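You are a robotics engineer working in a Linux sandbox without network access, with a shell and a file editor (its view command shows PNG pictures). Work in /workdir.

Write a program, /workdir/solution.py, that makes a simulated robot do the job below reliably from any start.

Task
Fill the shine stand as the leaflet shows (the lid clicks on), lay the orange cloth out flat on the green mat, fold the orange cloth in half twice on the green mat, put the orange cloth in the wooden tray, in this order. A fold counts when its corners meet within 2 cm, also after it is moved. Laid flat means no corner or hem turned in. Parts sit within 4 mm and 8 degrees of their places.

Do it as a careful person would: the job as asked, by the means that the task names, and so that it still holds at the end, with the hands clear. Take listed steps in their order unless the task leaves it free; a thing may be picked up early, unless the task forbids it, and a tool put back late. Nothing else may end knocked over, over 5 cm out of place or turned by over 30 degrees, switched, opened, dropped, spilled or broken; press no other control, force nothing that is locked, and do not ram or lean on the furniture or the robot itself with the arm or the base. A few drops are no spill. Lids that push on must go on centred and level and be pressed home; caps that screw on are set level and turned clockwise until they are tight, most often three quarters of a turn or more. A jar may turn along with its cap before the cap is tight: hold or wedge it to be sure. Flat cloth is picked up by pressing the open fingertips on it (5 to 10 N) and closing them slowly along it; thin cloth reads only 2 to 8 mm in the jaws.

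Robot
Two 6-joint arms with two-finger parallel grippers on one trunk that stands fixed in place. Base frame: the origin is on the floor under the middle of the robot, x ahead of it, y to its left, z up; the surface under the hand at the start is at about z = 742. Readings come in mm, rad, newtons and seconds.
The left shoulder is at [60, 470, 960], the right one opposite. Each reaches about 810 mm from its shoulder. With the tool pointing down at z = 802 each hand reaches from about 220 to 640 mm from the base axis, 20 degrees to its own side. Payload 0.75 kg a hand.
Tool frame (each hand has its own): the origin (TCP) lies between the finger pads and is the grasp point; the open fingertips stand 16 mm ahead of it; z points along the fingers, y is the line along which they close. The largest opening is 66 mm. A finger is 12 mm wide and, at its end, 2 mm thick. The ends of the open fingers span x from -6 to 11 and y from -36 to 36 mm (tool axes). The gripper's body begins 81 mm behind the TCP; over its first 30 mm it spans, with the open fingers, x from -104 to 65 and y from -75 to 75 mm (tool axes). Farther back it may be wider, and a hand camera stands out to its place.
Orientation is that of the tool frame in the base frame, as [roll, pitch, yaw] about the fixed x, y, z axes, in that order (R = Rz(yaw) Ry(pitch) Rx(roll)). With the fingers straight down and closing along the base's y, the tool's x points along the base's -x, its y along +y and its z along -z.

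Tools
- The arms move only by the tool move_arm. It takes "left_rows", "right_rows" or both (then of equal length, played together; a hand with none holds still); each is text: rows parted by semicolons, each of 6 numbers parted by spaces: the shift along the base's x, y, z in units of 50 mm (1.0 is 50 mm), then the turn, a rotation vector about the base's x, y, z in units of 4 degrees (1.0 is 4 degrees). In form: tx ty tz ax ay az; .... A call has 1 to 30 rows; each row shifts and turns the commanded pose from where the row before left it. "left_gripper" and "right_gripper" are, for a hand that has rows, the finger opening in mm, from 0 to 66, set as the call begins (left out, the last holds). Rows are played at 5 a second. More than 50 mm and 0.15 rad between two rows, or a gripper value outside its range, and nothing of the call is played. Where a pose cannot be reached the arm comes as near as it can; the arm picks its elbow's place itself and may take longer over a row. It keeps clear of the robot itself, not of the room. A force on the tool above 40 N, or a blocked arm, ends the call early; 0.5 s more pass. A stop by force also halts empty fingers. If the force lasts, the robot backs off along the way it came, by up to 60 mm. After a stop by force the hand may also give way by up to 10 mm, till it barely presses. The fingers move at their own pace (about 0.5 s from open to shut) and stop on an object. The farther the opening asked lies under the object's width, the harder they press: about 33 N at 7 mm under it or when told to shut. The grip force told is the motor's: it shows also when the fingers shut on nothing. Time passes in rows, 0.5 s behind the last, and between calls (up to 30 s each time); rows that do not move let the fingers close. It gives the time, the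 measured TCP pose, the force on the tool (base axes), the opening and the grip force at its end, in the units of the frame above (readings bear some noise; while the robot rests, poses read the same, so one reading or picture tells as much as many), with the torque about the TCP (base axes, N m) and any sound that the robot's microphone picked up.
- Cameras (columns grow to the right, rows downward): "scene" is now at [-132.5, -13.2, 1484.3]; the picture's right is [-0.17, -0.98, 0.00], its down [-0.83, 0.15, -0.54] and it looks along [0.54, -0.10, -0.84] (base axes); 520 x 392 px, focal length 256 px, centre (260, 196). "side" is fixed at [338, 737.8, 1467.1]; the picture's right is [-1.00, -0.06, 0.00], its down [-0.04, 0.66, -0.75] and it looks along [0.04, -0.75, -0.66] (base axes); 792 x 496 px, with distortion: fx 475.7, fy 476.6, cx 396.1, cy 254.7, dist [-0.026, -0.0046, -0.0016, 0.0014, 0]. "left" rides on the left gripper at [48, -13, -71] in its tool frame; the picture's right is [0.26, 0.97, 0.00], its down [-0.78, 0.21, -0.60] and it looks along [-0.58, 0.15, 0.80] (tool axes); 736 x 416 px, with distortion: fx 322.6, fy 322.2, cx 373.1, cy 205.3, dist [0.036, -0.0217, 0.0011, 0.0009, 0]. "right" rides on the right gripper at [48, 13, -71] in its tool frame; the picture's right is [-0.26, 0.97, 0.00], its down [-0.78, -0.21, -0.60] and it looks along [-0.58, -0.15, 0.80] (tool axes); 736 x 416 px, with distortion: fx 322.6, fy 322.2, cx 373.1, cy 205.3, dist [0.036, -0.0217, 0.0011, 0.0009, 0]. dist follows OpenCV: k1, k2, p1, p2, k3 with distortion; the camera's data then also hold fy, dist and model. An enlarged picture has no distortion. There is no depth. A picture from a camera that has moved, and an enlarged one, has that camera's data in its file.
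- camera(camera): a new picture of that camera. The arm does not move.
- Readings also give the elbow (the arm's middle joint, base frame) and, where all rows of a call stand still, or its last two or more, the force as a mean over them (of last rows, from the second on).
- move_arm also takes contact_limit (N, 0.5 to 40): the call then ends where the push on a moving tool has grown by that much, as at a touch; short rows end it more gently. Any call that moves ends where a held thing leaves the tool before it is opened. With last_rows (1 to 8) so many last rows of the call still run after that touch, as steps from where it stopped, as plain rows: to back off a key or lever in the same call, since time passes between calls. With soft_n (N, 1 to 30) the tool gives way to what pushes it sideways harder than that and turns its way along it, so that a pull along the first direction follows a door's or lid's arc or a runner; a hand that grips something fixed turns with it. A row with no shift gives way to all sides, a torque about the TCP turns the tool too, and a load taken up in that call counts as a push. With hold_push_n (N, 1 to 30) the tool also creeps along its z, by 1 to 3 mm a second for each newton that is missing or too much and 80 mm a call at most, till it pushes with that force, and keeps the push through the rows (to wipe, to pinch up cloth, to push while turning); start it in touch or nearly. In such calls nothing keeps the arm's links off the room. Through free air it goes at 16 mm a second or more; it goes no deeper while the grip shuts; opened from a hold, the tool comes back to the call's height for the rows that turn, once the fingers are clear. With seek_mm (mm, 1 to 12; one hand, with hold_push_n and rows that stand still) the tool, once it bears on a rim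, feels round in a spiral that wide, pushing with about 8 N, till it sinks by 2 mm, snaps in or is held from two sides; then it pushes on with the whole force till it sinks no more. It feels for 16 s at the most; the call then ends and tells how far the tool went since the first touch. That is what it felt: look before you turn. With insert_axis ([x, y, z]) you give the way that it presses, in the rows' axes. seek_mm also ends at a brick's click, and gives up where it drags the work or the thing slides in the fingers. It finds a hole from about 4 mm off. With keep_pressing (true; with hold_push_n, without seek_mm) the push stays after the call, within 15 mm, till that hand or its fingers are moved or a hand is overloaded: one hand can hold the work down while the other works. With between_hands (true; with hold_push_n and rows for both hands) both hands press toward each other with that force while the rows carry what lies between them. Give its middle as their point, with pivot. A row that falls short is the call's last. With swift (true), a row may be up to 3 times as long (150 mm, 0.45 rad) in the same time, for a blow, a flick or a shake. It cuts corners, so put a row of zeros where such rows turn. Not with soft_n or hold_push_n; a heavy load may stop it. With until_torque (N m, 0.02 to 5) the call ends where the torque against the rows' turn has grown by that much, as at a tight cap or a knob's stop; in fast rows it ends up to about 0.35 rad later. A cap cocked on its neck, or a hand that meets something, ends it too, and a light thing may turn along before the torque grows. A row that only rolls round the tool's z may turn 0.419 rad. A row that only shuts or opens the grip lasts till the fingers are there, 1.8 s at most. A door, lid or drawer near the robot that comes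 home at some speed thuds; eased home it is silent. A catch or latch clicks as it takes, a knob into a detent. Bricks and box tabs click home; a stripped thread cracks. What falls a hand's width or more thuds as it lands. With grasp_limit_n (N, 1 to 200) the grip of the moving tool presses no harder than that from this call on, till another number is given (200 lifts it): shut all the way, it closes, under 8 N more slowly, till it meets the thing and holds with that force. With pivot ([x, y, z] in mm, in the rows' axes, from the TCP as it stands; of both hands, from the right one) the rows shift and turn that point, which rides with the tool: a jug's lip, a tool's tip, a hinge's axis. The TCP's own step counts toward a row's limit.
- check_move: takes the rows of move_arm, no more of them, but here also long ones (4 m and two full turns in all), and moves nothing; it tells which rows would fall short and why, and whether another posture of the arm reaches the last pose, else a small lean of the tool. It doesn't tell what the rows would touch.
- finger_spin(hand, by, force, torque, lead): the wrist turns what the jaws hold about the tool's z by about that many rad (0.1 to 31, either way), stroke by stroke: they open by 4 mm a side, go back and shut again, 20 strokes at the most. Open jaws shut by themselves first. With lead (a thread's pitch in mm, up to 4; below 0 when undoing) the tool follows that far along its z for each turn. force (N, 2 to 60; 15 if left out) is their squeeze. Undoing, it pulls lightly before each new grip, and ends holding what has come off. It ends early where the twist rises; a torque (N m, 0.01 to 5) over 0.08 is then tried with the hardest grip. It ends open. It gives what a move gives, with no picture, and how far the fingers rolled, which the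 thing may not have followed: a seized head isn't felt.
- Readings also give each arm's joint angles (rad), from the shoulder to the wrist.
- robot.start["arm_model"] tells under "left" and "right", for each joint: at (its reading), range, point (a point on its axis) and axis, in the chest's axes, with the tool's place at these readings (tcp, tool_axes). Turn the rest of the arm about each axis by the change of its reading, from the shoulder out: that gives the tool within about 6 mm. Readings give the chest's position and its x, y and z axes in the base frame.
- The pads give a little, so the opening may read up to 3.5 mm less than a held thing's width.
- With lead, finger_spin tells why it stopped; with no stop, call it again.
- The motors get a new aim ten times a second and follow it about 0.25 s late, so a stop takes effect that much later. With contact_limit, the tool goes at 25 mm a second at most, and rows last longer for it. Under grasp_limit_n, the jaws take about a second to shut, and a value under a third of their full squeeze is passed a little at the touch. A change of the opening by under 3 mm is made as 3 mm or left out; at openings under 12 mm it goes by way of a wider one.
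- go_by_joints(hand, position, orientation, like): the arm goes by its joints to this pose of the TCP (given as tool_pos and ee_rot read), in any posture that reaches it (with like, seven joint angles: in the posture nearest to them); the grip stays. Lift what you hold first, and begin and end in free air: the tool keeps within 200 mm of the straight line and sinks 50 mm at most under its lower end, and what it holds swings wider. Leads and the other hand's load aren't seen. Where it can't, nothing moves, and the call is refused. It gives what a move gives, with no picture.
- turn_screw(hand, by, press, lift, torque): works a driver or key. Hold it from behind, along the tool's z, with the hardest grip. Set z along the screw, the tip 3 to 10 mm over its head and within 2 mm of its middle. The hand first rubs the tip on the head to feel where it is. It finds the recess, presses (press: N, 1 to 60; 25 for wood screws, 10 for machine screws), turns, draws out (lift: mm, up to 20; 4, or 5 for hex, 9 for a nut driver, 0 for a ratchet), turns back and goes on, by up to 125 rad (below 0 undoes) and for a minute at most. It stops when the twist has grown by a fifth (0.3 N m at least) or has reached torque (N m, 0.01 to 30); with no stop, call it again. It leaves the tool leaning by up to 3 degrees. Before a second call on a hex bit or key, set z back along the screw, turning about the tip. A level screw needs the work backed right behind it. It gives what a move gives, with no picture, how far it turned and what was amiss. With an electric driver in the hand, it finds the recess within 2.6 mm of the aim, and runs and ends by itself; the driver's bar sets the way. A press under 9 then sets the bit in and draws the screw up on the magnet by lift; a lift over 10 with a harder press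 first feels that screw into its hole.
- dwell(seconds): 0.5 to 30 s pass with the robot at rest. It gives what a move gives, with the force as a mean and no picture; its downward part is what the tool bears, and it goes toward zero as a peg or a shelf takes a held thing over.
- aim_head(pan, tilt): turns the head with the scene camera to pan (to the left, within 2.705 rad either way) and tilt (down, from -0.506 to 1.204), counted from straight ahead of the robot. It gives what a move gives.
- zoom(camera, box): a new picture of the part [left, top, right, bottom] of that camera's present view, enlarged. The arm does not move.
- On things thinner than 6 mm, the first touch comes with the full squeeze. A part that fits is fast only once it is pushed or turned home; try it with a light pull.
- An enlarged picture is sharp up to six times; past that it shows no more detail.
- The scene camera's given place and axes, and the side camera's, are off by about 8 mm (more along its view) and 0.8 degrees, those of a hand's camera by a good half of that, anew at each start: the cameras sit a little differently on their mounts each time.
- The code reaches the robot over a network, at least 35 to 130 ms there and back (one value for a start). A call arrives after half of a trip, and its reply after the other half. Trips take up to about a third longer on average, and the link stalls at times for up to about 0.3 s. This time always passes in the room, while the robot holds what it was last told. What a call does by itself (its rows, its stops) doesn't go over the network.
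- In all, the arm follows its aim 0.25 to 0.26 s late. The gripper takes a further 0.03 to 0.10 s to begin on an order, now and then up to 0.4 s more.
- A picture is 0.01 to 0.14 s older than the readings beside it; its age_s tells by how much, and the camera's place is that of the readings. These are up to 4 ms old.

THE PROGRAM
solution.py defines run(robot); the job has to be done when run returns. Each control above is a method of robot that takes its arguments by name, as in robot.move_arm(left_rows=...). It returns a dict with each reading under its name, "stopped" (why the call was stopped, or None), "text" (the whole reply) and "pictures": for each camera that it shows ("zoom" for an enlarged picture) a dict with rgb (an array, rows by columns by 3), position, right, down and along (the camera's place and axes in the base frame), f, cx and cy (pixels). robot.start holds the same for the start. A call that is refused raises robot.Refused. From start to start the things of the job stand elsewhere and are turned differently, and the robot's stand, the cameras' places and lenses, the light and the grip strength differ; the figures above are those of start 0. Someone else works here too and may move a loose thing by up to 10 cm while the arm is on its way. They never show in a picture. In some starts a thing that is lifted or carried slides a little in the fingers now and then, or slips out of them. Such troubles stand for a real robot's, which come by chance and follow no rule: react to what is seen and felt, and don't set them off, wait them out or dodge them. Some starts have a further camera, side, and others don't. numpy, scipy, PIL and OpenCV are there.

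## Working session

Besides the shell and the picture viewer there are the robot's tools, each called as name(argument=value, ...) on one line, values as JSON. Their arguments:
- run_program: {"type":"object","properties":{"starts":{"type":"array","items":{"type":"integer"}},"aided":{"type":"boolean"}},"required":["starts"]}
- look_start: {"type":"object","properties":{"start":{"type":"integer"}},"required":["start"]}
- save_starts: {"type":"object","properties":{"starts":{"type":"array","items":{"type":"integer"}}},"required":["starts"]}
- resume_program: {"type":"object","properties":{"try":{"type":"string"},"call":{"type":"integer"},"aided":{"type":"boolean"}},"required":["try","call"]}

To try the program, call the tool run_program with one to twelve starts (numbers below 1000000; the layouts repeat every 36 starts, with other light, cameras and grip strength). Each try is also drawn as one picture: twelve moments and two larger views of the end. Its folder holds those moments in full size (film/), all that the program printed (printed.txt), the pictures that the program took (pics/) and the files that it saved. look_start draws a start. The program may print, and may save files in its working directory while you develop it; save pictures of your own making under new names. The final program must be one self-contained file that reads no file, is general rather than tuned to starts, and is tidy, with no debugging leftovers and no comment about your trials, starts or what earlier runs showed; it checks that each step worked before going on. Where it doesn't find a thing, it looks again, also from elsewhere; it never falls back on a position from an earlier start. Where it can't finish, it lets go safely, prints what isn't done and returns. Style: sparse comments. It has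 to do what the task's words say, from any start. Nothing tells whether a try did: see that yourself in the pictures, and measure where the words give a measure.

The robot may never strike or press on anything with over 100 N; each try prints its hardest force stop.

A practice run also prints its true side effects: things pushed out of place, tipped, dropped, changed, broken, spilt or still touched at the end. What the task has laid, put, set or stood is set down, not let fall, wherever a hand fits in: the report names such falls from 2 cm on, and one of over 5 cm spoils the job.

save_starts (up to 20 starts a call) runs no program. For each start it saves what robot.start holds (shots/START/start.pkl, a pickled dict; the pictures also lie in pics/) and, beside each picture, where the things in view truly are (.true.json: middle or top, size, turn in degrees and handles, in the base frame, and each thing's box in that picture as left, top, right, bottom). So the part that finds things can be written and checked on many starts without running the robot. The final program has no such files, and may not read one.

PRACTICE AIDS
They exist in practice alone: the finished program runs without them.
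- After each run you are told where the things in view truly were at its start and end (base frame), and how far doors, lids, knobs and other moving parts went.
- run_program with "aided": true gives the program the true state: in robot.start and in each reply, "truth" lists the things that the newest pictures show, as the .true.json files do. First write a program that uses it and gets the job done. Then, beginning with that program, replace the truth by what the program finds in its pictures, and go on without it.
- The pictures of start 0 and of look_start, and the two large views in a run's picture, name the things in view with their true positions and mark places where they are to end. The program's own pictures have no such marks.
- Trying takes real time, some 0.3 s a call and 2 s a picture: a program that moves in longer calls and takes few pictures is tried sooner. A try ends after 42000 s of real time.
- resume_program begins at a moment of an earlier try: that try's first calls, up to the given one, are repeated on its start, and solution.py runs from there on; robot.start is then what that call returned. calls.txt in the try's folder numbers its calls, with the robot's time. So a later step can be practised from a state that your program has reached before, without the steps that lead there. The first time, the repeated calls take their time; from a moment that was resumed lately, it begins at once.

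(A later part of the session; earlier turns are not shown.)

run_program(starts=[248,284,320,356,392,428,444,480,516,552,588,624], aided=true)

```text
start 248: the program ran to its end; ended at 531 s after 346 calls; force stops 0; side effects: none; picture: runs/101_start248/film.png
truly, at the start (base frame, mm): small wax tin middle [475.0, 125.0, 754.0], turned 47.0 degrees; white lotion bottle middle [363.0, 171.0, 775.0], turned 76.0 degrees; red shine brush middle [460.0, 213.0, 755.0], turned 163.0 degrees; dauber middle [505.0, 280.0, 797.0], turned -90.0 degrees; blue tin lid middle [611.0, 325.0, 745.0], turned -119.0 degrees; orange cloth middle [557.0, -133.0, 753.0], its own corners [[646.0, -34.0, 744.0], [709.0, -179.0, 743.0], [503.0, -273.0, 743.0], [382.0, -41.0, 743.0]], 52% lying open; green mat top [595.0, -150.0, 742.0], turned -90.0 degrees; wooden tray top [565.0, -500.0, 745.0], turned -90.0 degrees; steel shank middle [455.0, 400.0, 762.0], turned 0.0 degrees; cork filler middle [560.0, 400.0, 762.0], turned 0.0 degrees; wooden tray middle [565.0, -500.0, 753.0], turned -90.0 degrees
truly, at the end (base frame, mm): small wax tin middle [595.0, 226.0, 762.0], turned 106.0 degrees; white lotion bottle middle [595.0, 131.0, 783.0], turned 89.0 degrees; red shine brush middle [655.0, 201.0, 763.0], turned 90.0 degrees; dauber middle [657.0, 109.0, 801.0], turned -1.0 degrees; blue tin lid middle [595.0, 226.0, 774.0], turned -58.0 degrees; orange cloth middle [563.0, -499.0, 750.0], its own corners [[644.0, -424.0, 754.0], [632.0, -426.0, 746.0], [650.0, -426.0, 746.0], [647.0, -426.0, 754.0]], 26% lying open; green mat top [595.0, -150.0, 742.0], turned -90.0 degrees; wooden tray top [565.0, -500.0, 745.0], turned -90.0 degrees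; pale heel lift middle [455.0, 491.0, 763.0], turned -90.0 degrees; steel shank middle [455.0, 400.0, 762.0], turned 0.0 degrees; dark heel lift middle [455.0, 586.0, 763.0], turned -90.0 degrees; dark heel lift middle [560.0, 491.0, 763.0], turned -90.0 degrees; wooden tray middle [565.0, -500.0, 753.0], turned -90.0 degrees; cork filler middle [560.0, 400.0, 762.0], turned 0.0 degrees; pale heel lift middle [560.0, 586.0, 763.0], turned -90.0 degrees
The job is done.

start 284: the program ran to its end; ended at 485 s after 331 calls; force stops 0; side effects: none; picture: runs/101_start284/film.png
truly, at the start (base frame, mm): small wax tin middle [475.0, 125.0, 754.0], turned 47.0 degrees; white lotion bottle middle [363.0, 171.0, 775.0], turned 76.0 degrees; red shine brush middle [460.0, 213.0, 755.0], turned 163.0 degrees; dauber middle [505.0, 280.0, 797.0], turned -90.0 degrees; blue tin lid middle [611.0, 325.0, 745.0], turned -119.0 degrees; orange cloth middle [557.0, -133.0, 753.0], its own corners [[646.0, -34.0, 744.0], [709.0, -179.0, 743.0], [503.0, -273.0, 743.0], [382.0, -41.0, 743.0]], 52% lying open; green mat top [595.0, -150.0, 742.0], turned -90.0 degrees; wooden tray top [565.0, -500.0, 745.0], turned -90.0 degrees; steel shank middle [455.0, 400.0, 762.0], turned 0.0 degrees; cork filler middle [560.0, 400.0, 762.0], turned 0.0 degrees; pale heel lift middle [455.0, 491.0, 763.0], turned -90.0 degrees; dark heel lift middle [560.0, 491.0, 763.0], turned -90.0 degrees
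truly, at the end (base frame, mm): small wax tin middle [595.0, 226.0, 762.0], turned 106.0 degrees; white lotion bottle middle [596.0, 131.0, 783.0], turned 89.0 degrees; red shine brush middle [656.0, 201.0, 763.0], turned 90.0 degrees; dauber middle [657.0, 109.0, 801.0], turned -1.0 degrees; blue tin lid middle [595.0, 226.0, 774.0], turned -89.0 degrees; orange cloth middle [562.0, -498.0, 750.0], its own corners [[649.0, -420.0, 751.0], [638.0, -427.0, 746.0], [643.0, -431.0, 746.0], [635.0, -416.0, 746.0]], 26% lying open; green mat top [595.0, -150.0, 742.0], turned -90.0 degrees; wooden tray top [565.0, -500.0, 745.0], turned -90.0 degrees; pale heel lift middle [455.0, 491.0, 763.0], turned -90.0 degrees; steel shank middle [455.0, 400.0, 762.0], turned 0.0 degrees; dark heel lift middle [455.0, 586.0, 763.0], turned -90.0 degrees; dark heel lift middle [560.0, 491.0, 763.0], turned -90.0 degrees; wooden tray middle [565.0, -500.0, 753.0], turned -90.0 degrees; cork filler middle [560.0, 400.0, 762.0], turned 0.0 degrees; pale heel lift middle [560.0, 586.0, 763.0], turned -90.0 degrees
The job is done.

start 320: the program ran to its end; ended at 463 s after 321 calls; force stops 0; side effects: none; picture: runs/101_start320/film.png
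truly, at the start (base frame, mm): small wax tin middle [475.0, 125.0, 754.0], turned 47.0 degrees; white lotion bottle middle [363.0, 171.0, 775.0], turned 76.0 degrees; red shine brush middle [460.0, 213.0, 755.0], turned 163.0 degrees; dauber middle [505.0, 280.0, 797.0], turned -90.0 degrees; blue tin lid middle [611.0, 325.0, 745.0], turned -119.0 degrees; orange cloth middle [557.0, -133.0, 753.0], its own corners [[646.0, -34.0, 744.0], [709.0, -179.0, 743.0], [503.0, -273.0, 743.0], [382.0, -41.0, 743.0]], 52% lying open; green mat top [595.0, -150.0, 742.0], turned -90.0 degrees; wooden tray top [565.0, -500.0, 745.0], turned -90.0 degrees; steel shank middle [455.0, 400.0, 762.0], turned 0.0 degrees; cork filler middle [560.0, 400.0, 762.0], turned 0.0 degrees; pale heel lift middle [455.0, 491.0, 763.0], turned -90.0 degrees; dark heel lift middle [560.0, 491.0, 763.0], turned -90.0 degrees
truly, at the end (base frame, mm): small wax tin middle [595.0, 226.0, 762.0], turned 109.0 degrees; white lotion bottle middle [595.0, 131.0, 783.0], turned 91.0 degrees; red shine brush middle [656.0, 200.0, 763.0], turned 90.0 degrees; dauber middle [656.0, 108.0, 801.0], turned -1.0 degrees; blue tin lid middle [595.0, 226.0, 774.0], turned -89.0 degrees; orange cloth middle [563.0, -491.0, 750.0], its own corners [[649.0, -417.0, 753.0], [647.0, -422.0, 746.0], [651.0, -423.0, 746.0], [640.0, -421.0, 751.0]], 25% lying open; green mat top [595.0, -150.0, 742.0], turned -90.0 degrees; wooden tray top [565.0, -500.0, 745.0], turned -90.0 degrees; pale heel lift middle [455.0, 491.0, 763.0], turned -90.0 degrees; steel shank middle [455.0, 400.0, 762.0], turned 0.0 degrees; dark heel lift middle [455.0, 586.0, 763.0], turned -90.0 degrees; dark heel lift middle [560.0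, 491.0, 763.0], turned -90.0 degrees; cork filler middle [560.0, 400.0, 762.0], turned 0.0 degrees; wooden tray middle [565.0, -500.0, 753.0], turned -90.0 degrees; pale heel lift middle [560.0, 586.0, 763.0], turned -90.0 degrees
The job is done.

start 356: the program ran to its end; ended at 752 s after 461 calls; force stops 0; side effects: none; picture: runs/101_start356/film.png
truly, at the start (base frame, mm): small wax tin middle [475.0, 125.0, 754.0], turned 47.0 degrees; white lotion bottle middle [363.0, 171.0, 775.0], turned 76.0 degrees; red shine brush middle [460.0, 213.0, 755.0], turned 163.0 degrees; dauber middle [505.0, 280.0, 797.0], turned -90.0 degrees; blue tin lid middle [611.0, 325.0, 745.0], turned -119.0 degrees; orange cloth middle [557.0, -133.0, 753.0], its own corners [[646.0, -34.0, 744.0], [709.0, -179.0, 743.0], [503.0, -273.0, 743.0], [382.0, -41.0, 743.0]], 52% lying open; green mat top [595.0, -150.0, 742.0], turned -90.0 degrees; wooden tray top [565.0, -500.0, 745.0], turned -90.0 degrees; steel shank middle [455.0, 400.0, 762.0], turned 0.0 degrees; cork filler middle [560.0, 400.0, 762.0], turned 0.0 degrees
truly, at the end (base frame, mm): small wax tin middle [595.0, 226.0, 762.0], turned 104.0 degrees; white lotion bottle middle [595.0, 131.0, 783.0], turned 90.0 degrees; red shine brush middle [656.0, 200.0, 763.0], turned 90.0 degrees; dauber middle [657.0, 109.0, 801.0], turned -2.0 degrees; blue tin lid middle [595.0, 226.0, 774.0], turned -88.0 degrees; orange cloth middle [567.0, -498.0, 750.0], its own corners [[665.0, -432.0, 749.0], [640.0, -427.0, 746.0], [648.0, -428.0, 746.0], [655.0, -435.0, 748.0]], 26% lying open; green mat top [595.0, -150.0, 742.0], turned -90.0 degrees; wooden tray top [565.0, -500.0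, 745.0], turned -90.0 degrees; pale heel lift middle [455.0, 491.0, 763.0], turned -90.0 degrees; steel shank middle [455.0, 400.0, 762.0], turned 0.0 degrees; dark heel lift middle [455.0, 586.0, 763.0], turned -90.0 degrees; dark heel lift middle [560.0, 491.0, 763.0], turned -90.0 degrees; cork filler middle [560.0, 400.0, 762.0], turned 0.0 degrees; wooden tray middle [565.0, -500.0, 753.0], turned -90.0 degrees; pale heel lift middle [560.0, 586.0, 763.0], turned -90.0 degrees
The job is done.

start 392: the program ran to its end; ended at 489 s after 332 calls; force stops 0; side effects: none; picture: runs/101_start392/film.png
truly, at the start (base frame, mm): small wax tin middle [475.0, 125.0, 754.0], turned 47.0 degrees; white lotion bottle middle [363.0, 171.0, 775.0], turned 76.0 degrees; red shine brush middle [460.0, 213.0, 755.0], turned 163.0 degrees; dauber middle [505.0, 280.0, 797.0], turned -90.0 degrees; blue tin lid middle [611.0, 325.0, 745.0], turned -119.0 degrees; orange cloth middle [557.0, -133.0, 753.0], its own corners [[646.0, -33.0, 744.0], [709.0, -178.0, 743.0], [503.0, -273.0, 743.0], [382.0, -41.0, 743.0]], 52% lying open; green mat top [595.0, -150.0, 742.0], turned -90.0 degrees; wooden tray top [565.0, -500.0, 745.0], turned -90.0 degrees; steel shank middle [455.0, 400.0, 762.0], turned 0.0 degrees; cork filler middle [560.0, 400.0, 762.0], turned 0.0 degrees
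truly, at the end (base frame, mm): small wax tin middle [595.0, 226.0, 762.0], turned 104.0 degrees; white lotion bottle middle [595.0, 131.0, 783.0], turned 90.0 degrees; red shine brush middle [656.0, 201.0, 763.0], turned 90.0 degrees; dauber middle [656.0, 110.0, 801.0], turned -1.0 degrees; blue tin lid middle [595.0, 226.0, 774.0], turned -89.0 degrees; orange cloth middle [563.0, -491.0, 750.0], its own corners [[651.0, -416.0, 753.0], [646.0, -422.0, 746.0], [649.0, -422.0, 747.0], [639.0, -420.0, 750.0]], 26% lying open; green mat top [595.0, -150.0, 742.0], turned -90.0 degrees; wooden tray top [565.0, -500.0, 745.0], turned -90.0 degrees; pale heel lift middle [455.0, 491.0, 763.0], turned -90.0 degrees; steel shank middle [455.0, 400.0, 762.0], turned 0.0 degrees; dark heel lift middle [455.0, 586.0, 763.0], turned -90.0 degrees; dark heel lift middle [560.0, 491.0, 763.0], turned -90.0 degrees; cork filler middle [560.0, 400.0, 762.0], turned 0.0 degrees; pale heel lift middle [560.0, 586.0, 763.0], turned -90.0 degrees; wooden tray middle [565.0, -500.0, 753.0], turned -90.0 degrees
The job is done.

start 428: the program ran to its end; ended at 492 s after 342 calls; force stops 0; side effects: none; picture: runs/101_start428/film.png
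truly, at the start (base frame, mm): small wax tin middle [475.0, 125.0, 754.0], turned 47.0 degrees; white lotion bottle middle [363.0, 171.0, 775.0], turned 76.0 degrees; red shine brush middle [460.0, 213.0, 755.0], turned 163.0 degrees; dauber middle [505.0, 280.0, 797.0], turned -90.0 degrees; blue tin lid middle [611.0, 325.0, 745.0], turned -119.0 degrees; orange cloth middle [557.0, -133.0, 753.0], its own corners [[646.0, -34.0, 744.0], [709.0, -179.0, 743.0], [503.0, -273.0, 743.0], [382.0, -41.0, 743.0]], 52% lying open; green mat top [595.0, -150.0, 742.0], turned -90.0 degrees; wooden tray top [565.0, -500.0, 745.0], turned -90.0 degrees; steel shank middle [455.0, 400.0, 762.0], turned 0.0 degrees
truly, at the end (base frame, mm): white lotion bottle middle [595.0, 131.0, 783.0], turned 90.0 degrees; red shine brush middle [657.0, 200.0, 763.0], turned 90.0 degrees; dauber middle [656.0, 108.0, 801.0], turned -1.0 degrees; blue tin lid middle [595.0, 226.0, 774.0], turned -89.0 degrees; orange cloth middle [561.0, -493.0, 750.0], its own corners [[646.0, -416.0, 754.0], [644.0, -421.0, 746.0], [647.0, -423.0, 746.0], [637.0, -420.0, 751.0]], 25% lying open; green mat top [595.0, -150.0, 742.0], turned -90.0 degrees; wooden tray top [565.0, -500.0, 745.0], turned -90.0 degrees; pale heel lift middle [455.0, 491.0, 763.0], turned -90.0 degrees; steel shank middle [455.0, 400.0, 762.0], turned 0.0 degrees; dark heel lift middle [455.0, 586.0, 763.0], turned -90.0 degrees; dark heel lift middle [560.0, 491.0, 763.0], turned -90.0 degrees; cork filler middle [560.0, 400.0, 762.0], turned 0.0 degrees; wooden tray middle [565.0, -500.0, 753.0], turned -90.0 degrees; pale heel lift middle [560.0, 586.0, 763.0], turned -90.0 degrees
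The job is done.

start 444: the program ran to its end; ended at 415 s after 272 calls; force stops 0; side effects: none; picture: runs/101_start444/film.png
truly, at the start (base frame, mm): small wax tin middle [349.0, 92.0, 754.0], turned -71.0 degrees; white lotion bottle middle [372.0, 274.0, 775.0], turned 178.0 degrees; red shine brush middle [445.0, 120.0, 755.0], turned -109.0 degrees; dauber middle [455.0, 230.0, 797.0], turned -90.0 degrees; blue tin lid middle [451.0, 293.0, 745.0], turned 69.0 degrees; orange cloth middle [505.0, -187.0, 753.0], its own corners [[593.0, -87.0, 744.0], [657.0, -232.0, 743.0], [455.0, -328.0, 743.0], [330.0, -96.0, 743.0]], 52% lying open; green mat top [545.0, -200.0, 742.0], turned -90.0 degrees; wooden tray top [515.0, -550.0, 745.0], turned -90.0 degrees; steel shank middle [405.0, 350.0, 762.0], turned 0.0 degrees
truly, at the end (base frame, mm): small wax tin middle [545.0, 176.0, 762.0], turned -98.0 degrees; white lotion bottle middle [545.0, 81.0, 783.0], turned 131.0 degrees; red shine brush middle [605.0, 151.0, 763.0], turned 90.0 degrees; dauber middle [458.0, 227.0, 797.0], turned -105.0 degrees; blue tin lid middle [545.0, 176.0, 774.0], turned 151.0 degrees; orange cloth middle [505.0, -187.0, 753.0], its own corners [[593.0, -87.0, 744.0], [657.0, -232.0, 743.0], [455.0, -328.0, 743.0], [330.0, -96.0, 743.0]], 52% lying open; green mat top [545.0, -200.0, 742.0], turned -90.0 degrees; wooden tray top [515.0, -550.0, 745.0], turned -90.0 degrees; pale heel lift middle [405.0, 441.0, 763.0], turned -90.0 degrees; dark heel lift middle [405.0, 536.0, 763.0], turned -90.0 degrees; steel shank middle [405.0, 350.0, 762.0], turned 0.0 degrees; dark heel lift middle [510.0, 441.0, 763.0], turned -90.0 degrees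; pale heel lift middle [510.0, 536.0, 763.0], turned -90.0 degrees; cork filler middle [510.0, 350.0, 762.0], turned 0.0 degrees; wooden tray middle [515.0, -550.0, 753.0], turned -90.0 degrees; steel toe plate middle [616.0, 438.0, 761.0], turned -90.0 degrees
Stopped: the dauber was not found. Not done: fill the shine stand; lay the cloth flat and fold it twice; put the cloth in the tray.

start 480: the program ran to its end; ended at 485 s after 330 calls; force stops 0; side effects: none; picture: runs/101_start480/film.png
truly, at the start (base frame, mm): small wax tin middle [349.0, 92.0, 754.0], turned -71.0 degrees; white lotion bottle middle [372.0, 274.0, 775.0], turned 178.0 degrees; red shine brush middle [445.0, 120.0, 755.0], turned -109.0 degrees; dauber middle [455.0, 230.0, 797.0], turned -90.0 degrees; blue tin lid middle [451.0, 293.0, 745.0], turned 69.0 degrees; orange cloth middle [505.0, -187.0, 753.0], its own corners [[593.0, -87.0, 744.0], [657.0, -232.0, 743.0], [455.0, -328.0, 743.0], [330.0, -95.0, 743.0]], 52% lying open; green mat top [545.0, -200.0, 742.0], turned -90.0 degrees; wooden tray top [515.0, -550.0, 745.0], turned -90.0 degrees; steel shank middle [405.0, 350.0, 762.0], turned 0.0 degrees; cork filler middle [510.0, 350.0, 762.0], turned 0.0 degrees; pale heel lift middle [405.0, 441.0, 763.0], turned -90.0 degrees; dark heel lift middle [510.0, 441.0, 763.0], turned -90.0 degrees
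truly, at the end (base frame, mm): small wax tin middle [545.0, 176.0, 762.0], turned -55.0 degrees; white lotion bottle middle [545.0, 81.0, 783.0], turned 132.0 degrees; red shine brush middle [606.0, 150.0, 763.0], turned 90.0 degrees; dauber middle [606.0, 60.0, 801.0], turned -75.0 degrees; blue tin lid middle [545.0, 176.0, 774.0], turned 142.0 degrees; orange cloth middle [512.0, -538.0, 750.0], its own corners [[600.0, -463.0, 752.0], [596.0, -468.0, 746.0], [600.0, -470.0, 746.0], [587.0, -467.0, 751.0]], 26% lying open; green mat top [545.0, -200.0, 742.0], turned -90.0 degrees; wooden tray top [515.0, -550.0, 745.0], turned -90.0 degrees; pale heel lift middle [405.0, 441.0, 763.0], turned -90.0 degrees; dark heel lift middle [405.0, 536.0, 763.0], turned -90.0 degrees; steel shank middle [405.0, 350.0, 762.0], turned 0.0 degrees; dark heel lift middle [510.0, 441.0, 763.0], turned -90.0 degrees; pale heel lift middle [510.0, 536.0, 763.0], turned -90.0 degrees; cork filler middle [510.0, 350.0, 762.0], turned 0.0 degrees; wooden tray middle [515.0, -550.0, 753.0], turned -90.0 degrees; steel toe plate middle [616.0, 439.0, 761.0], turned -90.0 degrees
The job is done.

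start 516: the program ran to its end; ended at 507 s after 336 calls; force stops 0; side effects: none; picture: runs/101_start516/film.png
truly, at the start (base frame, mm): small wax tin middle [349.0, 92.0, 754.0], turned -71.0 degrees; white lotion bottle middle [372.0, 274.0, 775.0], turned 178.0 degrees; red shine brush middle [445.0, 120.0, 755.0], turned -109.0 degrees; dauber middle [455.0, 230.0, 797.0], turned -90.0 degrees; blue tin lid middle [451.0, 293.0, 745.0], turned 69.0 degrees; orange cloth middle [505.0, -187.0, 753.0], its own corners [[593.0, -87.0, 744.0], [657.0, -232.0, 743.0], [455.0, -328.0, 743.0], [330.0, -96.0, 743.0]], 52% lying open; green mat top [545.0, -200.0, 742.0], turned -90.0 degrees; wooden tray top [515.0, -550.0, 745.0], turned -90.0 degrees; steel shank middle [405.0, 350.0, 762.0], turned 0.0 degrees; cork filler middle [510.0, 350.0, 762.0], turned 0.0 degrees; pale heel lift middle [405.0, 441.0, 763.0], turned -90.0 degrees
truly, at the end (base frame, mm): small wax tin middle [546.0, 175.0, 762.0], turned -56.0 degrees; white lotion bottle middle [545.0, 81.0, 783.0], turned 134.0 degrees; red shine brush middle [605.0, 149.0, 763.0], turned 90.0 degrees; dauber middle [605.0, 59.0, 801.0], turned -75.0 degrees; blue tin lid middle [546.0, 175.0, 774.0], turned 142.0 degrees; orange cloth middle [512.0, -540.0, 750.0], its own corners [[603.0, -468.0, 752.0], [590.0, -467.0, 746.0], [595.0, -471.0, 747.0], [592.0, -471.0, 749.0]], 26% lying open; green mat top [545.0, -200.0, 742.0], turned -90.0 degrees; wooden tray top [515.0, -550.0, 745.0], turned -90.0 degrees; pale heel lift middle [405.0, 441.0, 763.0], turned -90.0 degrees; dark heel lift middle [405.0, 536.0, 763.0], turned -90.0 degrees; steel shank middle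 [405.0, 350.0, 762.0], turned 0.0 degrees; dark heel lift middle [510.0, 441.0, 763.0], turned -90.0 degrees; pale heel lift middle [510.0, 536.0, 763.0], turned -90.0 degrees; cork filler middle [510.0, 350.0, 762.0], turned 0.0 degrees; wooden tray middle [515.0, -550.0, 753.0], turned -90.0 degrees; steel toe plate middle [616.0, 438.0, 761.0], turned -90.0 degrees
The job is done.

start 552: the program ran to its end; ended at 506 s after 346 calls; force stops 0; side effects: none; picture: runs/101_start552/film.png
truly, at the start (base frame, mm): small wax tin middle [349.0, 92.0, 754.0], turned -71.0 degrees; white lotion bottle middle [372.0, 274.0, 775.0], turned 178.0 degrees; red shine brush middle [445.0, 120.0, 755.0], turned -109.0 degrees; dauber middle [455.0, 230.0, 797.0], turned -90.0 degrees; blue tin lid middle [451.0, 293.0, 745.0], turned 69.0 degrees; orange cloth middle [505.0, -187.0, 753.0], its own corners [[593.0, -87.0, 744.0], [657.0, -232.0, 743.0], [455.0, -328.0, 743.0], [330.0, -96.0, 743.0]], 52% lying open; green mat top [545.0, -200.0, 742.0], turned -90.0 degrees; wooden tray top [515.0, -550.0, 745.0], turned -90.0 degrees; steel shank middle [405.0, 350.0, 762.0], turned 0.0 degrees
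truly, at the end (base frame, mm): small wax tin middle [545.0, 176.0, 762.0], turned -55.0 degrees; white lotion bottle middle [545.0, 80.0, 783.0], turned -167.0 degrees; red shine brush middle [607.0, 150.0, 763.0], turned 90.0 degrees; dauber middle [606.0, 58.0, 801.0], turned -76.0 degrees; blue tin lid middle [545.0, 176.0, 774.0], turned 144.0 degrees; orange cloth middle [507.0, -541.0, 750.0], its own corners [[598.0, -473.0, 755.0], [591.0, -474.0, 746.0], [598.0, -475.0, 746.0], [588.0, -473.0, 752.0]], 25% lying open; green mat top [545.0, -200.0, 742.0], turned -90.0 degrees; wooden tray top [515.0, -550.0, 745.0], turned -90.0 degrees; pale heel lift middle [405.0, 441.0, 763.0], turned -90.0 degrees; dark heel lift middle [405.0, 536.0, 763.0], turned -90.0 degrees; steel shank middle [405.0, 350.0, 762.0], turned 0.0 degrees; dark heel lift middle [510.0, 441.0, 763.0], turned -90.0 degrees; pale heel lift middle [510.0, 536.0, 763.0], turned -90.0 degrees; wooden tray middle [515.0, -550.0, 753.0], turned -90.0 degrees; cork filler middle [510.0, 350.0, 762.0], turned 0.0 degrees; steel toe plate middle [616.0, 438.0, 761.0], turned -90.0 degrees
The job is done.

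start 588: the program ran to its end; ended at 671 s after 441 calls; force stops 0; side effects: none; picture: runs/101_start588/film.png
truly, at the start (base frame, mm): small wax tin middle [349.0, 92.0, 754.0], turned -71.0 degrees; white lotion bottle middle [372.0, 274.0, 775.0], turned 178.0 degrees; red shine brush middle [445.0, 120.0, 755.0], turned -109.0 degrees; dauber middle [455.0, 230.0, 797.0], turned -90.0 degrees; blue tin lid middle [451.0, 293.0, 745.0], turned 69.0 degrees; orange cloth middle [505.0, -187.0, 753.0], its own corners [[593.0, -87.0, 744.0], [657.0, -232.0, 743.0], [455.0, -328.0, 743.0], [330.0, -96.0, 743.0]], 52% lying open; green mat top [545.0, -200.0, 742.0], turned -90.0 degrees; wooden tray top [515.0, -550.0, 745.0], turned -90.0 degrees; steel shank middle [405.0, 350.0, 762.0], turned 0.0 degrees; cork filler middle [510.0, 350.0, 762.0], turned 0.0 degrees; pale heel lift middle [405.0, 441.0, 763.0], turned -90.0 degrees; dark heel lift middle [510.0, 441.0, 763.0], turned -90.0 degrees; steel toe plate middle [616.0, 438.0, 761.0], turned -90.0 degrees; wooden tray middle [515.0, -550.0, 753.0], turned -90.0 degrees; dark heel lift middle [405.0, 536.0, 763.0], turned -90.0 degrees; pale heel lift middle [510.0, 536.0, 763.0], turned -90.0 degrees
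truly, at the end (base frame, mm): small wax tin middle [545.0, 176.0, 762.0], turned -40.0 degrees; white lotion bottle middle [545.0, 81.0, 783.0], turned -168.0 degrees; red shine brush middle [605.0, 151.0, 763.0], turned 90.0 degrees; dauber middle [607.0, 59.0, 801.0], turned -76.0 degrees; blue tin lid middle [545.0, 176.0, 774.0], turned 144.0 degrees; orange cloth middle [509.0, -539.0, 750.0], its own corners [[598.0, -465.0, 757.0], [598.0, -471.0, 746.0], [597.0, -473.0, 748.0], [587.0, -471.0, 751.0]], 26% lying open; green mat top [545.0, -200.0, 742.0], turned -90.0 degrees; wooden tray top [515.0, -550.0, 745.0], turned -90.0 degrees; pale heel lift middle [405.0, 441.0, 763.0], turned -90.0 degrees; dark heel lift middle [405.0, 536.0, 763.0], turned -90.0 degrees; steel shank middle [405.0, 350.0, 762.0], turned 0.0 degrees; dark heel lift middle [510.0, 441.0, 763.0], turned -90.0 degrees; pale heel lift middle [510.0, 536.0, 763.0], turned -90.0 degrees; wooden tray middle [515.0, -550.0, 753.0], turned -90.0 degrees; cork filler middle [510.0, 350.0, 762.0], turned 0.0 degrees; steel toe plate middle [616.0, 438.0, 761.0], turned -90.0 degrees
Laying the cloth out again: the cloth does not lie flat
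Laying the cloth out again: the cloth does not lie flat
The job is done.

start 624: the program ran to its end; ended at 485 s after 328 calls; force stops 0; side effects: none; picture: runs/101_start624/film.png
truly, at the start (base frame, mm): small wax tin middle [349.0, 92.0, 754.0], turned -71.0 degrees; white lotion bottle middle [372.0, 274.0, 775.0], turned 178.0 degrees; red shine brush middle [445.0, 120.0, 755.0], turned -109.0 degrees; dauber middle [455.0, 230.0, 797.0], turned -90.0 degrees; blue tin lid middle [451.0, 293.0, 745.0], turned 69.0 degrees; orange cloth middle [505.0, -187.0, 753.0], its own corners [[593.0, -87.0, 744.0], [657.0, -232.0, 743.0], [455.0, -328.0, 743.0], [330.0, -96.0, 743.0]], 52% lying open; green mat top [545.0, -200.0, 742.0], turned -90.0 degrees; wooden tray top [515.0, -550.0, 745.0], turned -90.0 degrees; steel shank middle [405.0, 350.0, 762.0], turned 0.0 degrees; cork filler middle [510.0, 350.0, 762.0], turned 0.0 degrees; pale heel lift middle [405.0, 441.0, 763.0], turned -90.0 degrees; dark heel lift middle [510.0, 441.0, 763.0], turned -90.0 degrees
truly, at the end (base frame, mm): small wax tin middle [545.0, 176.0, 762.0], turned -41.0 degrees; white lotion bottle middle [545.0, 80.0, 783.0], turned -168.0 degrees; red shine brush middle [605.0, 151.0, 763.0], turned 90.0 degrees; dauber middle [606.0, 59.0, 801.0], turned -75.0 degrees; blue tin lid middle [545.0, 176.0, 774.0], turned 100.0 degrees; orange cloth middle [510.0, -541.0, 750.0], its own corners [[600.0, -469.0, 752.0], [591.0, -470.0, 746.0], [597.0, -472.0, 746.0], [590.0, -470.0, 751.0]], 26% lying open; green mat top [545.0, -200.0, 742.0], turned -90.0 degrees; wooden tray top [515.0, -550.0, 745.0], turned -90.0 degrees; pale heel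 lift middle [405.0, 441.0, 763.0], turned -90.0 degrees; dark heel lift middle [405.0, 536.0, 763.0], turned -90.0 degrees; steel shank middle [405.0, 350.0, 762.0], turned 0.0 degrees; dark heel lift middle [510.0, 441.0, 763.0], turned -90.0 degrees; pale heel lift middle [510.0, 536.0, 763.0], turned -90.0 degrees; wooden tray middle [515.0, -550.0, 753.0], turned -90.0 degrees; cork filler middle [510.0, 350.0, 762.0], turned 0.0 degrees; steel toe plate middle [616.0, 438.0, 761.0], turned -90.0 degrees
The job is done.
```

```bash
cd /workdir && sed -n '/plan dauber/,$p' runs/101_start444/log.txt | cut -c1-170 | head -120
```

```text
(no output)
```

```bash
cd /workdir && for s in 356 588; do echo == $s; grep -E "^far|NOTE flat|is_flat|^gaps|RESULT|SAY|TROUBLE|STOPPED|NOTE pat|NOTE face|^plan|ALL FILLED|state filled|TR held" runs/101_start$s/log.txt | cut -c1-170; done; for s in 248 284 320 392 428 480 516 552 624; do echo $s $(grep -E "NOTE flat |^gaps|RESULT (f2|pat|face|stow)|SAY" runs/101_start$s/log.txt | cut -c1-90 | sed 's/NOTE flat FL,FR,NR,NL//; s/RESULT//; s/\[\[[-0-9]*,[-0-9]*,[0-9]*\],\[[-0-9]*,[-0-9]*,[0-9]*\],//' | cut -c1-40); done
```

```text
== 356
plan wax tin [13. 12. 11.  0. 16.]
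plan tin lid [ 6. 10.  5.  0. 16.]
plan tin lid [ 6. 10.  5.  0. 16.]
plan brush [-13.  10. -10.   0.  22.]
STOPPED 105 stopped in row 5 (left hand): the held thing left the tool; the commanded pose is now the measured one
plan brush [-12.  11. -10.   0.  22.]
plan brush [-13.   9. -11.   0. -16.]
plan brush [-13.   9. -11.   0. -16.]
STOPPED 212 stopped in row 4 (left hand): the held thing left the tool; the commanded pose is now the measured one
plan brush [-14.   9. -11.   0. -16.]
plan bottle [11. 12.  9.  0. 22.]
plan dauber [ 7.  9. 10.  0. 40.]
ALL FILLED
state filled at call 289
far 346.2446344438997
NOTE flat0 FL,FR,NR,NL [[129,208,2],[175,-79,1],[-166,-153,1],[-208,139,3]] seen 
RESULT flat 0.99 [291,349,295,344]
is_flat [303,351,290,357] [1,3,1,1] [88,92,94,80] 0 1.02
NOTE flat FL,FR,NR,NL [[129,208,2],[175,-79,1],[-169,-154,1],[-221,142,1]] seen 
RESULT flat 1.0 [291,352,301,356]
is_flat [303,351,290,357] [1,3,1,1] [88,92,94,80] 0 1.02
gaps 1 [[-13,1],[0,-13]]
RESULT f1 xy 10 3d 10 [[8, -4, 3], [0, -7, 1]]
TR held [23,17] [[22,-3,17],[20,3,9]] 2.2
RESULT f2 xy 21 3d 21 [[-9,-4,6],[-4,16,1],[-1,6,1],[-11,3,4]]
NOTE pat FL,FR,NR,NL [[-78,-60,5],[-70,-38,1],[-67,-48,1],[-77,-51,3]] seen 
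RESULT pat xy 23 3d 24
NOTE face FL,FR,NR,NL [[24,130,6],[3,136,1],[13,139,1],[16,129,4]] seen 
RESULT face xy 22 3d 22
RESULT stow xy 25 3d 26 [[70,-282,7],[45,-277,4],[53,-278,4],[60,-285,6]]
== 588
plan wax tin [15. 12. 11.  0.  8.]
plan tin lid [ 2.  3.  5.  0. 16.]
plan brush [-12.   4.  -7. -12.  28.]
plan bottle [11. 10. 11.  0. 22.]
plan dauber [ 9. 10.  9.  0. 34.]
ALL FILLED
state filled at call 152
far 358.76051005469714
NOTE flat0 FL,FR,NR,NL [[139,196,2],[137,-84,1],[-165,-152,1],[-210,139,1]] seen 
RESULT flat 0.99 [280,310,294,354]
is_flat [301,338,301,355] [1,4,12,2] [87,93,73,80] 0 1.015
is_flat [303,341,301,353] [1,3,12,2] [87,92,71,80] 0 1.017
SAY flatten the cloth does not lie flat
far 358.76051005469714
NOTE flat0 FL,FR,NR,NL [[134,207,2],[174,-87,1],[-170,-148,1],[-209,144,1]] seen 
RESULT flat 1.0 [297,349,295,349]
is_flat [301,350,300,356] [3,3,4,2] [83,89,107,81] 0 1.027
is_flat [301,346,300,355] [2,3,4,2] [85,95,107,81] 0 1.027
SAY flatten the cloth does not lie flat
far 358.76051005469714
NOTE flat0 FL,FR,NR,NL [[132,204,12],[173,-93,1],[-171,-149,1],[-207,143,1]] seen 
RESULT flat 1.0 [300,349,294,345]
is_flat [302,350,300,364] [1,3,4,2] [84,91,100,85] 0 1.032
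NOTE flat FL,FR,NR,NL [[132,204,12],[173,-93,1],[-174,-151,1],[-216,145,1]] seen 
RESULT flat 1.0 [300,352,299,353]
is_flat [302,350,300,364] [1,3,4,2] [84,91,100,85] 0 1.032
gaps 1 [[-5,1],[-6,-2]]
RESULT f1 xy 10 3d 10 [[3, -9, 3], [7, -3, 0]]
TR held [18,23] [[16,-2,23],[17,1,14]] 2.6
RESULT f2 xy 12 3d 18 [[0,-1,18],[-6,-7,2],[-2,-4,3],[-8,5,13]]
NOTE pat FL,FR,NR,NL [[-60,-46,13],[-64,-50,1],[-61,-49,2],[-67,-39,8]] seen 
RESULT pat xy 12 3d 13
NOTE face FL,FR,NR,NL [[0,179,13],[4,176,1],[2,178,2],[-6,171,8]] seen 
RESULT face xy 11 3d 13
RESULT stow xy 13 3d 14 [[53,-265,15],[53,-271,4],[52,-273,6],[42,-271,9]]
248 [-170,-151,1],[-230,140,-1]] seen gaps 1 [[-10,0],[-13,-6]] f2 xy 19 3d 19 [-5,-5,1],[-6,1,15]] pat xy 21 3d 21 face xy 20 3d 20 stow xy 18 3d 18 [55,-276,4],[52,-276,1
284 [-174,-151,1],[-225,143,-1]] seen gaps 1 [[-6,3],[1,-9]] f2 xy 16 3d 17 [-3,-5,2],[-13,5,11]] pat xy 17 3d 27 face xy 12 3d 13 stow xy 17 3d 17 [48,-281,4],[40,-266,4
320 [-176,-152,1],[-216,143,1]] seen gaps 1 [[-8,1],[-4,-10]] f2 xy 12 3d 15 [-9,-5,1],[-7,7,9]] pat xy 12 3d 13 face xy 12 3d 13 stow xy 11 3d 12 [56,-273,4],[45,-271,9
392 [-167,-152,1],[-219,141,1]] seen gaps 1 [[-8,2],[1,-11]] f2 xy 10 3d 11 [-6,-7,2],[-12,2,5]] pat xy 11 3d 11 face xy 11 3d 11 stow xy 13 3d 13 [54,-272,5],[44,-270,8
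428 [-169,-150,1],[-221,144,1]] seen gaps 1 [[-6,1],[-1,-10]] f2 xy 10 3d 13 [-7,-7,2],[-13,2,9]] pat xy 11 3d 12 face xy 10 3d 11 stow xy 10 3d 12 [52,-273,4],[42,-270,9
480 [-173,-151,1],[-215,141,1]] seen gaps 1 [[-3,2],[3,-13]] f2 xy 12 3d 16 [-3,-6,2],[-7,5,10]] pat xy 12 3d 13 face xy 13 3d 13 stow xy 14 3d 14 [55,-270,4],[42,-267,9
516 [-175,-153,1],[-219,143,1]] seen gaps 1 [[-4,1],[0,-12]] f2 xy 12 3d 13 [-1,-4,1],[-9,2,10]] pat xy 11 3d 14 face xy 12 3d 15 stow xy 13 3d 14 [50,-271,5],[47,-271,7
552 [-176,-153,1],[-215,144,1]] seen gaps 1 [[-10,1],[0,-11]] f2 xy 9 3d 12 [-4,-4,1],[-8,5,8]] pat xy 10 3d 11 face xy 10 3d 12 stow xy 10 3d 12 [53,-275,4],[43,-273,1
624 [-172,-154,1],[-214,140,1]] seen gaps 1 [[-9,1],[-4,-9]] f2 xy 9 3d 11 [-2,-3,1],[-6,5,7]] pat xy 9 3d 11 face xy 9 3d 11 stow xy 10 3d 11 [52,-272,4],[45,-270,9
```

```bash
cd /workdir && cut -c1-190 runs/101_start444/log.txt | tail -90
```

```text
  down 6.2 96 l 1.2 -1.6 4.2 F-6 3 5 o52.7
  stir 97 l 3.2 -1.3 5.2 F8 -5 -2 o52.7
  down 6.8 98 l 2.8 -0.8 6.6 F-2 0 1 o52.7
  in hand 0.78 [ 0.3 -0.1 -0.7] [-0.7 -3.9  0. ] TRUE -1.9 -0.2 1.2 t3
  down 6.8 105 l 1.5 -0.2 3.3 F2 -1 5 o52.7
  stir 106 l 2.7 -0.9 4.1 F8 -6 -2 o52.7
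  down 3.9 107 l 2.2 -0.8 4.1 F-3 1 1 o52.7
  stir 108 l 2.3 -1.0 5.2 F9 -5 -2 o52.7
  down 5.7 109 l 1.7 -0.1 7.2 F-2 1 -2 o52.7
  stir 110 l 2.6 -1.6 7.8 F8 -5 0 o52.7
  down 8.5 111 l 1.2 -0.6 6.2 F-2 0 -1 o52.7
  stir 112 l 1.3 -2.6 5.0 F8 -5 -1 o52.7
  down 7.8 113 l 2.4 -2.0 5.4 F0 0 -1 o52.7
  in hand 0.74 [ 0.3  0.  -0.8] [ 0.  -2.9 -0.1] TRUE -0.7 0.5 1.0 t3
  down 5.2 121 l -0.3 -0.0 1.7 F2 -1 4 o52.7
  down 4.8 122 l 0.0 -0.2 4.1 F-3 1 6 o52.7
  stir 123 l 1.2 -1.2 5.8 F8 -6 -1 o52.7
  down 6.4 124 l 1.8 -0.6 6.9 F2 -2 -2 o52.7
  stir 125 l 2.4 -0.4 3.9 F9 -4 -2 o52.7
  down 3.7 126 l 0.9 0.5 4.5 F-8 4 3 o52.7
  stir 127 l 1.8 -1.1 5.7 F8 -5 0 o52.7
  down 5.0 128 l 2.7 -0.5 6.5 F3 0 -2 o52.7
  stir 129 l 2.1 -0.2 4.7 F8 -5 -1 o52.7
  down 4.1 130 l 1.4 -0.2 5.5 F-5 2 0 o52.7
  in hand 0.76 [ 0.6 -0.1 -0.7] [ -0.8 -11.   -0. ] TRUE -1.3 1.3 0.8 t8
  down 11.8 139 l 7.3 -3.5 13.3 F-4 4 24 o52.7
  stir 140 l 2.3 -0.7 3.9 F4 -3 4 o52.7
  down 11.8 141 l 5.2 -2.3 4.2 F-4 1 10 o52.7
  stir 142 l 1.8 -1.5 4.2 F4 -3 0 o52.7
  down 12.2 143 l 5.5 -3.4 4.3 F-2 1 4 o52.7
  stir 144 l 0.6 -0.6 4.0 F4 -3 -1 o52.7
  down 12.2 145 l 4.6 -2.8 4.1 F-3 1 9 o52.7
  stir 146 l 2.3 0.0 3.8 F4 -2 -1 o52.7
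  down 12.5 147 l 5.3 -1.1 4.6 F-5 2 11 o52.7
  in hand 0.81 [ 0.1 -0.   0.1] [ 0.1  0.3 -0. ] TRUE -1.4 0.3 2.0 t4
  down 10.0 155 l 4.8 -3.3 11.5 F-6 2 27 o52.7
  stir 156 l 2.9 -0.5 5.0 F2 -2 7 o52.7
  down 11.9 157 l 5.6 -0.6 5.1 F-4 1 1 o52.7
  stir 158 l -2.2 1.0 2.6 F4 -3 -3 o52.7
  down 3.3 159 l -1.4 0.5 -3.0 F-9 4 7 o52.7
  down 2.9 160 l -0.9 0.5 4.1 F-12 4 22 o52.7
  stir 161 l -1.4 0.9 1.4 F4 -3 -4 o52.7
  down -0.3 162 l -2.4 1.5 1.2 F-14 6 20 o52.7
    tin lid 0.77    brush 0.99    bottle 0.98    dauber 0.3
plan tin lid [ 2.  6.  4.  0. 28.]
lean 0
  near 0.49 [-1.3 -2.3  1.6] TRUE -1.6 0.9 2.4 t9
  shut 175 l -0.6 1.5 -2.1 F-1 0 2 o52.9
  in hand 0.84 [-1.6  0.1 -1.8] [-0.2  8.2  0.1] TRUE -0.8 -0.5 -0.6 t9
  down 7.8 181 l 0.4 -1.3 4.3 F-3 2 8 o52.9
  stir 182 l 1.6 -1.7 3.8 F6 -5 -1 o52.9
  down 5.0 183 l 1.6 -1.1 4.7 F-3 1 6 o52.9
  stir 184 l 2.6 -1.6 6.6 F5 -4 0 o52.9
  down 5.5 185 l 1.2 -1.1 5.2 F-4 5 4 o52.9
  stir 186 l 1.6 -1.8 5.8 F6 -4 -2 o52.9
  down 5.7 187 l 1.8 -1.0 5.7 F-5 3 8 o52.9
  stir 188 l 1.1 -2.0 5.5 F5 -4 0 o52.9
  down 4.7 189 l 0.8 -1.6 4.8 F-6 4 11 o52.9
  in hand 0.82 [-0.6  0.   0.5] [  0.2 -13.7  -0.2] TRUE -2.5 -0.7 0.2 t13
  down 5.6 197 l 1.7 -1.5 2.1 F1 0 3 o52.9
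  stir 198 l 2.4 -1.0 4.8 F8 -5 -2 o52.9
  down 2.3 199 l 2.1 -0.1 3.2 F-5 4 4 o52.9
TEXT 206 heard: snap
  pressed 16 206 l -1.3 -1.1 -1.5 F-1 0 19 o0.0
  placed 0.78 [ 0.3 -0.1 -0.1] [ 0.5 -0.2  0. ] TRUE -0.8 -0.5 0.0 t0
    brush 0.99    bottle 1.0    dauber 0.28
plan brush [-13.   4.  -8. -12.  28.]
lean 0
  near 0.91 [ 0.7 -1.1  0.2] TRUE -0.8 0.7 -0.2 t0
  shut 218 l 0.1 0.9 -2.2 F4 -5 3 o34.0
  in hand 0.95 [-0.3 -0.4  0.3] [0.  0.3 0. ] TRUE 0.3 -0.9 -0.3 t1
  down 4.9 227 l -0.6 0.9 -0.6 F2 0 2 o34.0
  down 0.8 228 l -0.3 0.9 0.4 F2 -1 3 o34.0
  placed 0.73 [-1.   0.8  0.4] [-0.3 -0.  -0.2] TRUE -1.2 0.8 0.0 t0
    bottle 1.0    dauber 0.3
plan bottle [11. 10. 11.  0. 22.]
lean 0
  near 0.98 [ 0.8  0.  -0.9] TRUE -0.9 -0.4 0.9 t0
  shut 242 l -0.1 2.0 -1.0 F-2 2 3 o30.0
  in hand 0.9 [-1.5  0.1  1.1] [-0.1 -0.5  0. ] TRUE -1.2 -0.1 -0.2 t1
  down 4.6 250 l 0.1 0.1 -0.9 F2 0 1 o30.0
  down -0.3 251 l 0.3 0.1 -0.4 F-3 3 4 o30.0
  placed 0.87 [-1.1  1.2 -0.1] [0.  0.1 0. ] TRUE -1.3 0.9 0.0 t0
    dauber 0.28
    dauber 0.36
    dauber 0.23
    dauber 0.38
    dauber 0.0
    dauber 0.0
TROUBLE the dauber was not found
```

```bash
cd /workdir && sed -n '/plan brush/,/plan bottle/p' runs/101_start356/log.txt | cut -c1-170
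```

```text
plan brush [-13.  10. -10.   0.  22.]
lean 0.2
  near 0.97 [-2.2  1.2  1.3] TRUE 2.7 -1.5 -1.3 t0
  shut 103 l -0.2 0.8 -1.0 F0 1 1 o34.1
STOPPED 105 stopped in row 5 (left hand): the held thing left the tool; the commanded pose is now the measured one
    brush 0.98    bottle 1.0    dauber 0.72
plan brush [-12.  11. -10.   0.  22.]
lean 0.2
  near 0.0 [0. 0. 0.] TRUE -18.8 -74.0 0.0 t0
    brush 0.96    bottle 1.0    dauber 0.73
plan brush [-13.   9. -11.   0. -16.]
lean 0.2
  near 0.99 [ 0.  -0.1  1.9] TRUE 0.3 -0.2 -1.9 t0
  shut 121 l -1.0 -0.1 -2.2 F-1 0 2 o34.1
  in hand 0.97 [-1.5 -0.   0.8] [0.  1.3 0.2] TRUE -0.5 -0.5 0.3 t10
  down 6.8 130 l 0.7 0.3 1.3 F4 -3 3 o34.1
  down 4.3 131 l 0.9 -0.3 2.0 F-10 4 4 o34.1
  stir 132 l 4.8 -1.2 8.9 F12 -6 1 o34.1
  down 10.5 133 l 4.2 -0.2 10.8 F-8 4 -1 o34.1
  stir 134 l 4.7 1.7 2.8 F15 -6 -2 o34.1
  down 4.2 135 l 2.0 2.0 4.3 F-14 6 3 o34.1
  stir 136 l 5.5 0.1 8.9 F12 -6 2 o34.1
  down 12.0 137 l 4.3 -1.0 12.4 F-10 4 0 o34.1
  stir 138 l 4.2 1.3 3.1 F15 -7 -2 o34.1
  down 5.5 139 l 1.8 2.8 4.0 F-12 6 2 o34.1
  in hand 1.0 [ 0.7 -0.1 -0.6] [ 0.  -2.8  0.2] TRUE -0.2 -0.9 0.2 t11
  down 9.2 147 l -0.3 0.7 3.7 F-5 3 1 o34.1
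  stir 148 l 4.0 -0.9 6.6 F16 -5 -1 o34.1
  down 7.4 149 l 1.9 -0.0 5.1 F2 -1 -2 o34.1
  stir 150 l 4.2 -0.2 7.0 F16 -6 -2 o34.1
  down 5.0 151 l 1.4 0.8 4.1 F9 -3 0 o34.1
  stir 152 l 4.8 -0.0 8.4 F12 -5 0 o34.1
  down 4.7 153 l 1.4 1.5 4.8 F7 -3 -3 o34.1
  stir 154 l 4.4 -1.6 8.9 F14 -5 -2 o34.1
  down 9.8 155 l 2.2 1.1 9.7 F-6 3 -1 o34.1
  in hand 1.0 [ 0.4  0.  -0.1] [ 0.  -4.6  0.4] TRUE 0.1 -1.1 0.6 t12
  down 11.5 163 l 0.5 -0.5 6.0 F-9 3 1 o34.1
  stir 164 l 2.1 -1.9 7.2 F13 -5 0 o34.1
  down 12.1 165 l 1.5 -0.8 7.0 F-6 2 -1 o34.1
  stir 166 l 3.5 -1.2 5.1 F16 -7 -2 o34.1
  down 8.8 167 l 0.8 -0.1 5.1 F-9 4 1 o34.1
  stir 168 l 4.1 0.0 6.9 F14 -6 -1 o34.1
  down 13.1 169 l 5.6 1.3 11.0 F5 -1 0 o34.1
  stir 170 l 3.1 -0.4 5.6 F16 -6 -4 o34.1
  down 11.4 171 l 1.6 -0.5 6.2 F-9 3 0 o34.1
  in hand 1.0 [-0.2  0.  -0.1] [ 0.   2.2 -0.1] TRUE 0.0 -0.3 0.6 t11
  down 8.8 179 l 0.0 -1.1 3.3 F-6 2 0 o34.1
  stir 180 l 3.7 -0.9 7.2 F16 -6 -3 o34.1
  down 12.2 181 l 1.4 -0.2 9.7 F-7 3 -1 o34.1
  stir 182 l 3.8 0.5 5.1 F15 -6 -3 o34.1
  down 8.3 183 l 0.9 1.6 4.5 F-11 4 2 o34.1
  stir 184 l 4.4 0.0 6.8 F12 -4 -2 o34.1
  down 6.8 185 l 1.6 1.6 5.3 F-3 1 -2 o34.1
  stir 186 l 4.4 0.1 7.0 F15 -6 -2 o34.1
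  down 10.8 187 l 4.1 0.5 10.5 F0 0 0 o34.1
  in hand 0.94 [ 1.3 -0.2 -0.5] [ 0.  -5.2  0.2] TRUE 0.6 -0.4 -1.6 t6
  down -0.3 197 l -1.5 0.7 1.2 F-2 3 5 o34.1
    brush 0.91    bottle 1.0    dauber 0.69
plan brush [-13.   9. -11.   0. -16.]
lean 0.2
  near 1.0 [ 0.2 -0.1  2. ] TRUE 0.3 -0.0 -2.0 t0
  shut 210 l -1.2 0.8 -1.0 F-1 1 2 o34.1
STOPPED 212 stopped in row 4 (left hand): the held thing left the tool; the commanded pose is now the measured one
    brush 0.92    bottle 1.0    dauber 0.72
plan brush [-14.   9. -11.   0. -16.]
lean 0.2
  near 1.0 [ 0.7 -0.3  1.8] TRUE -0.0 -0.4 -1.8 t0
  shut 223 l -0.3 1.5 -0.9 F-2 2 3 o34.1
  in hand 0.97 [-0.8  0.2  0.7] [0.  1.1 0.1] TRUE -0.3 -0.5 0.6 t11
  down 4.8 232 l 0.2 0.4 -0.7 F1 1 2 o34.1
  down 1.9 233 l 0.9 0.4 1.6 F1 0 3 o34.1
  placed 0.83 [-0.7 -0.4  0.3] [-0.8  0.  -0. ] TRUE -0.3 -0.7 0.0 t0
    bottle 1.0    dauber 0.7
plan bottle [11. 12.  9.  0. 22.]
```

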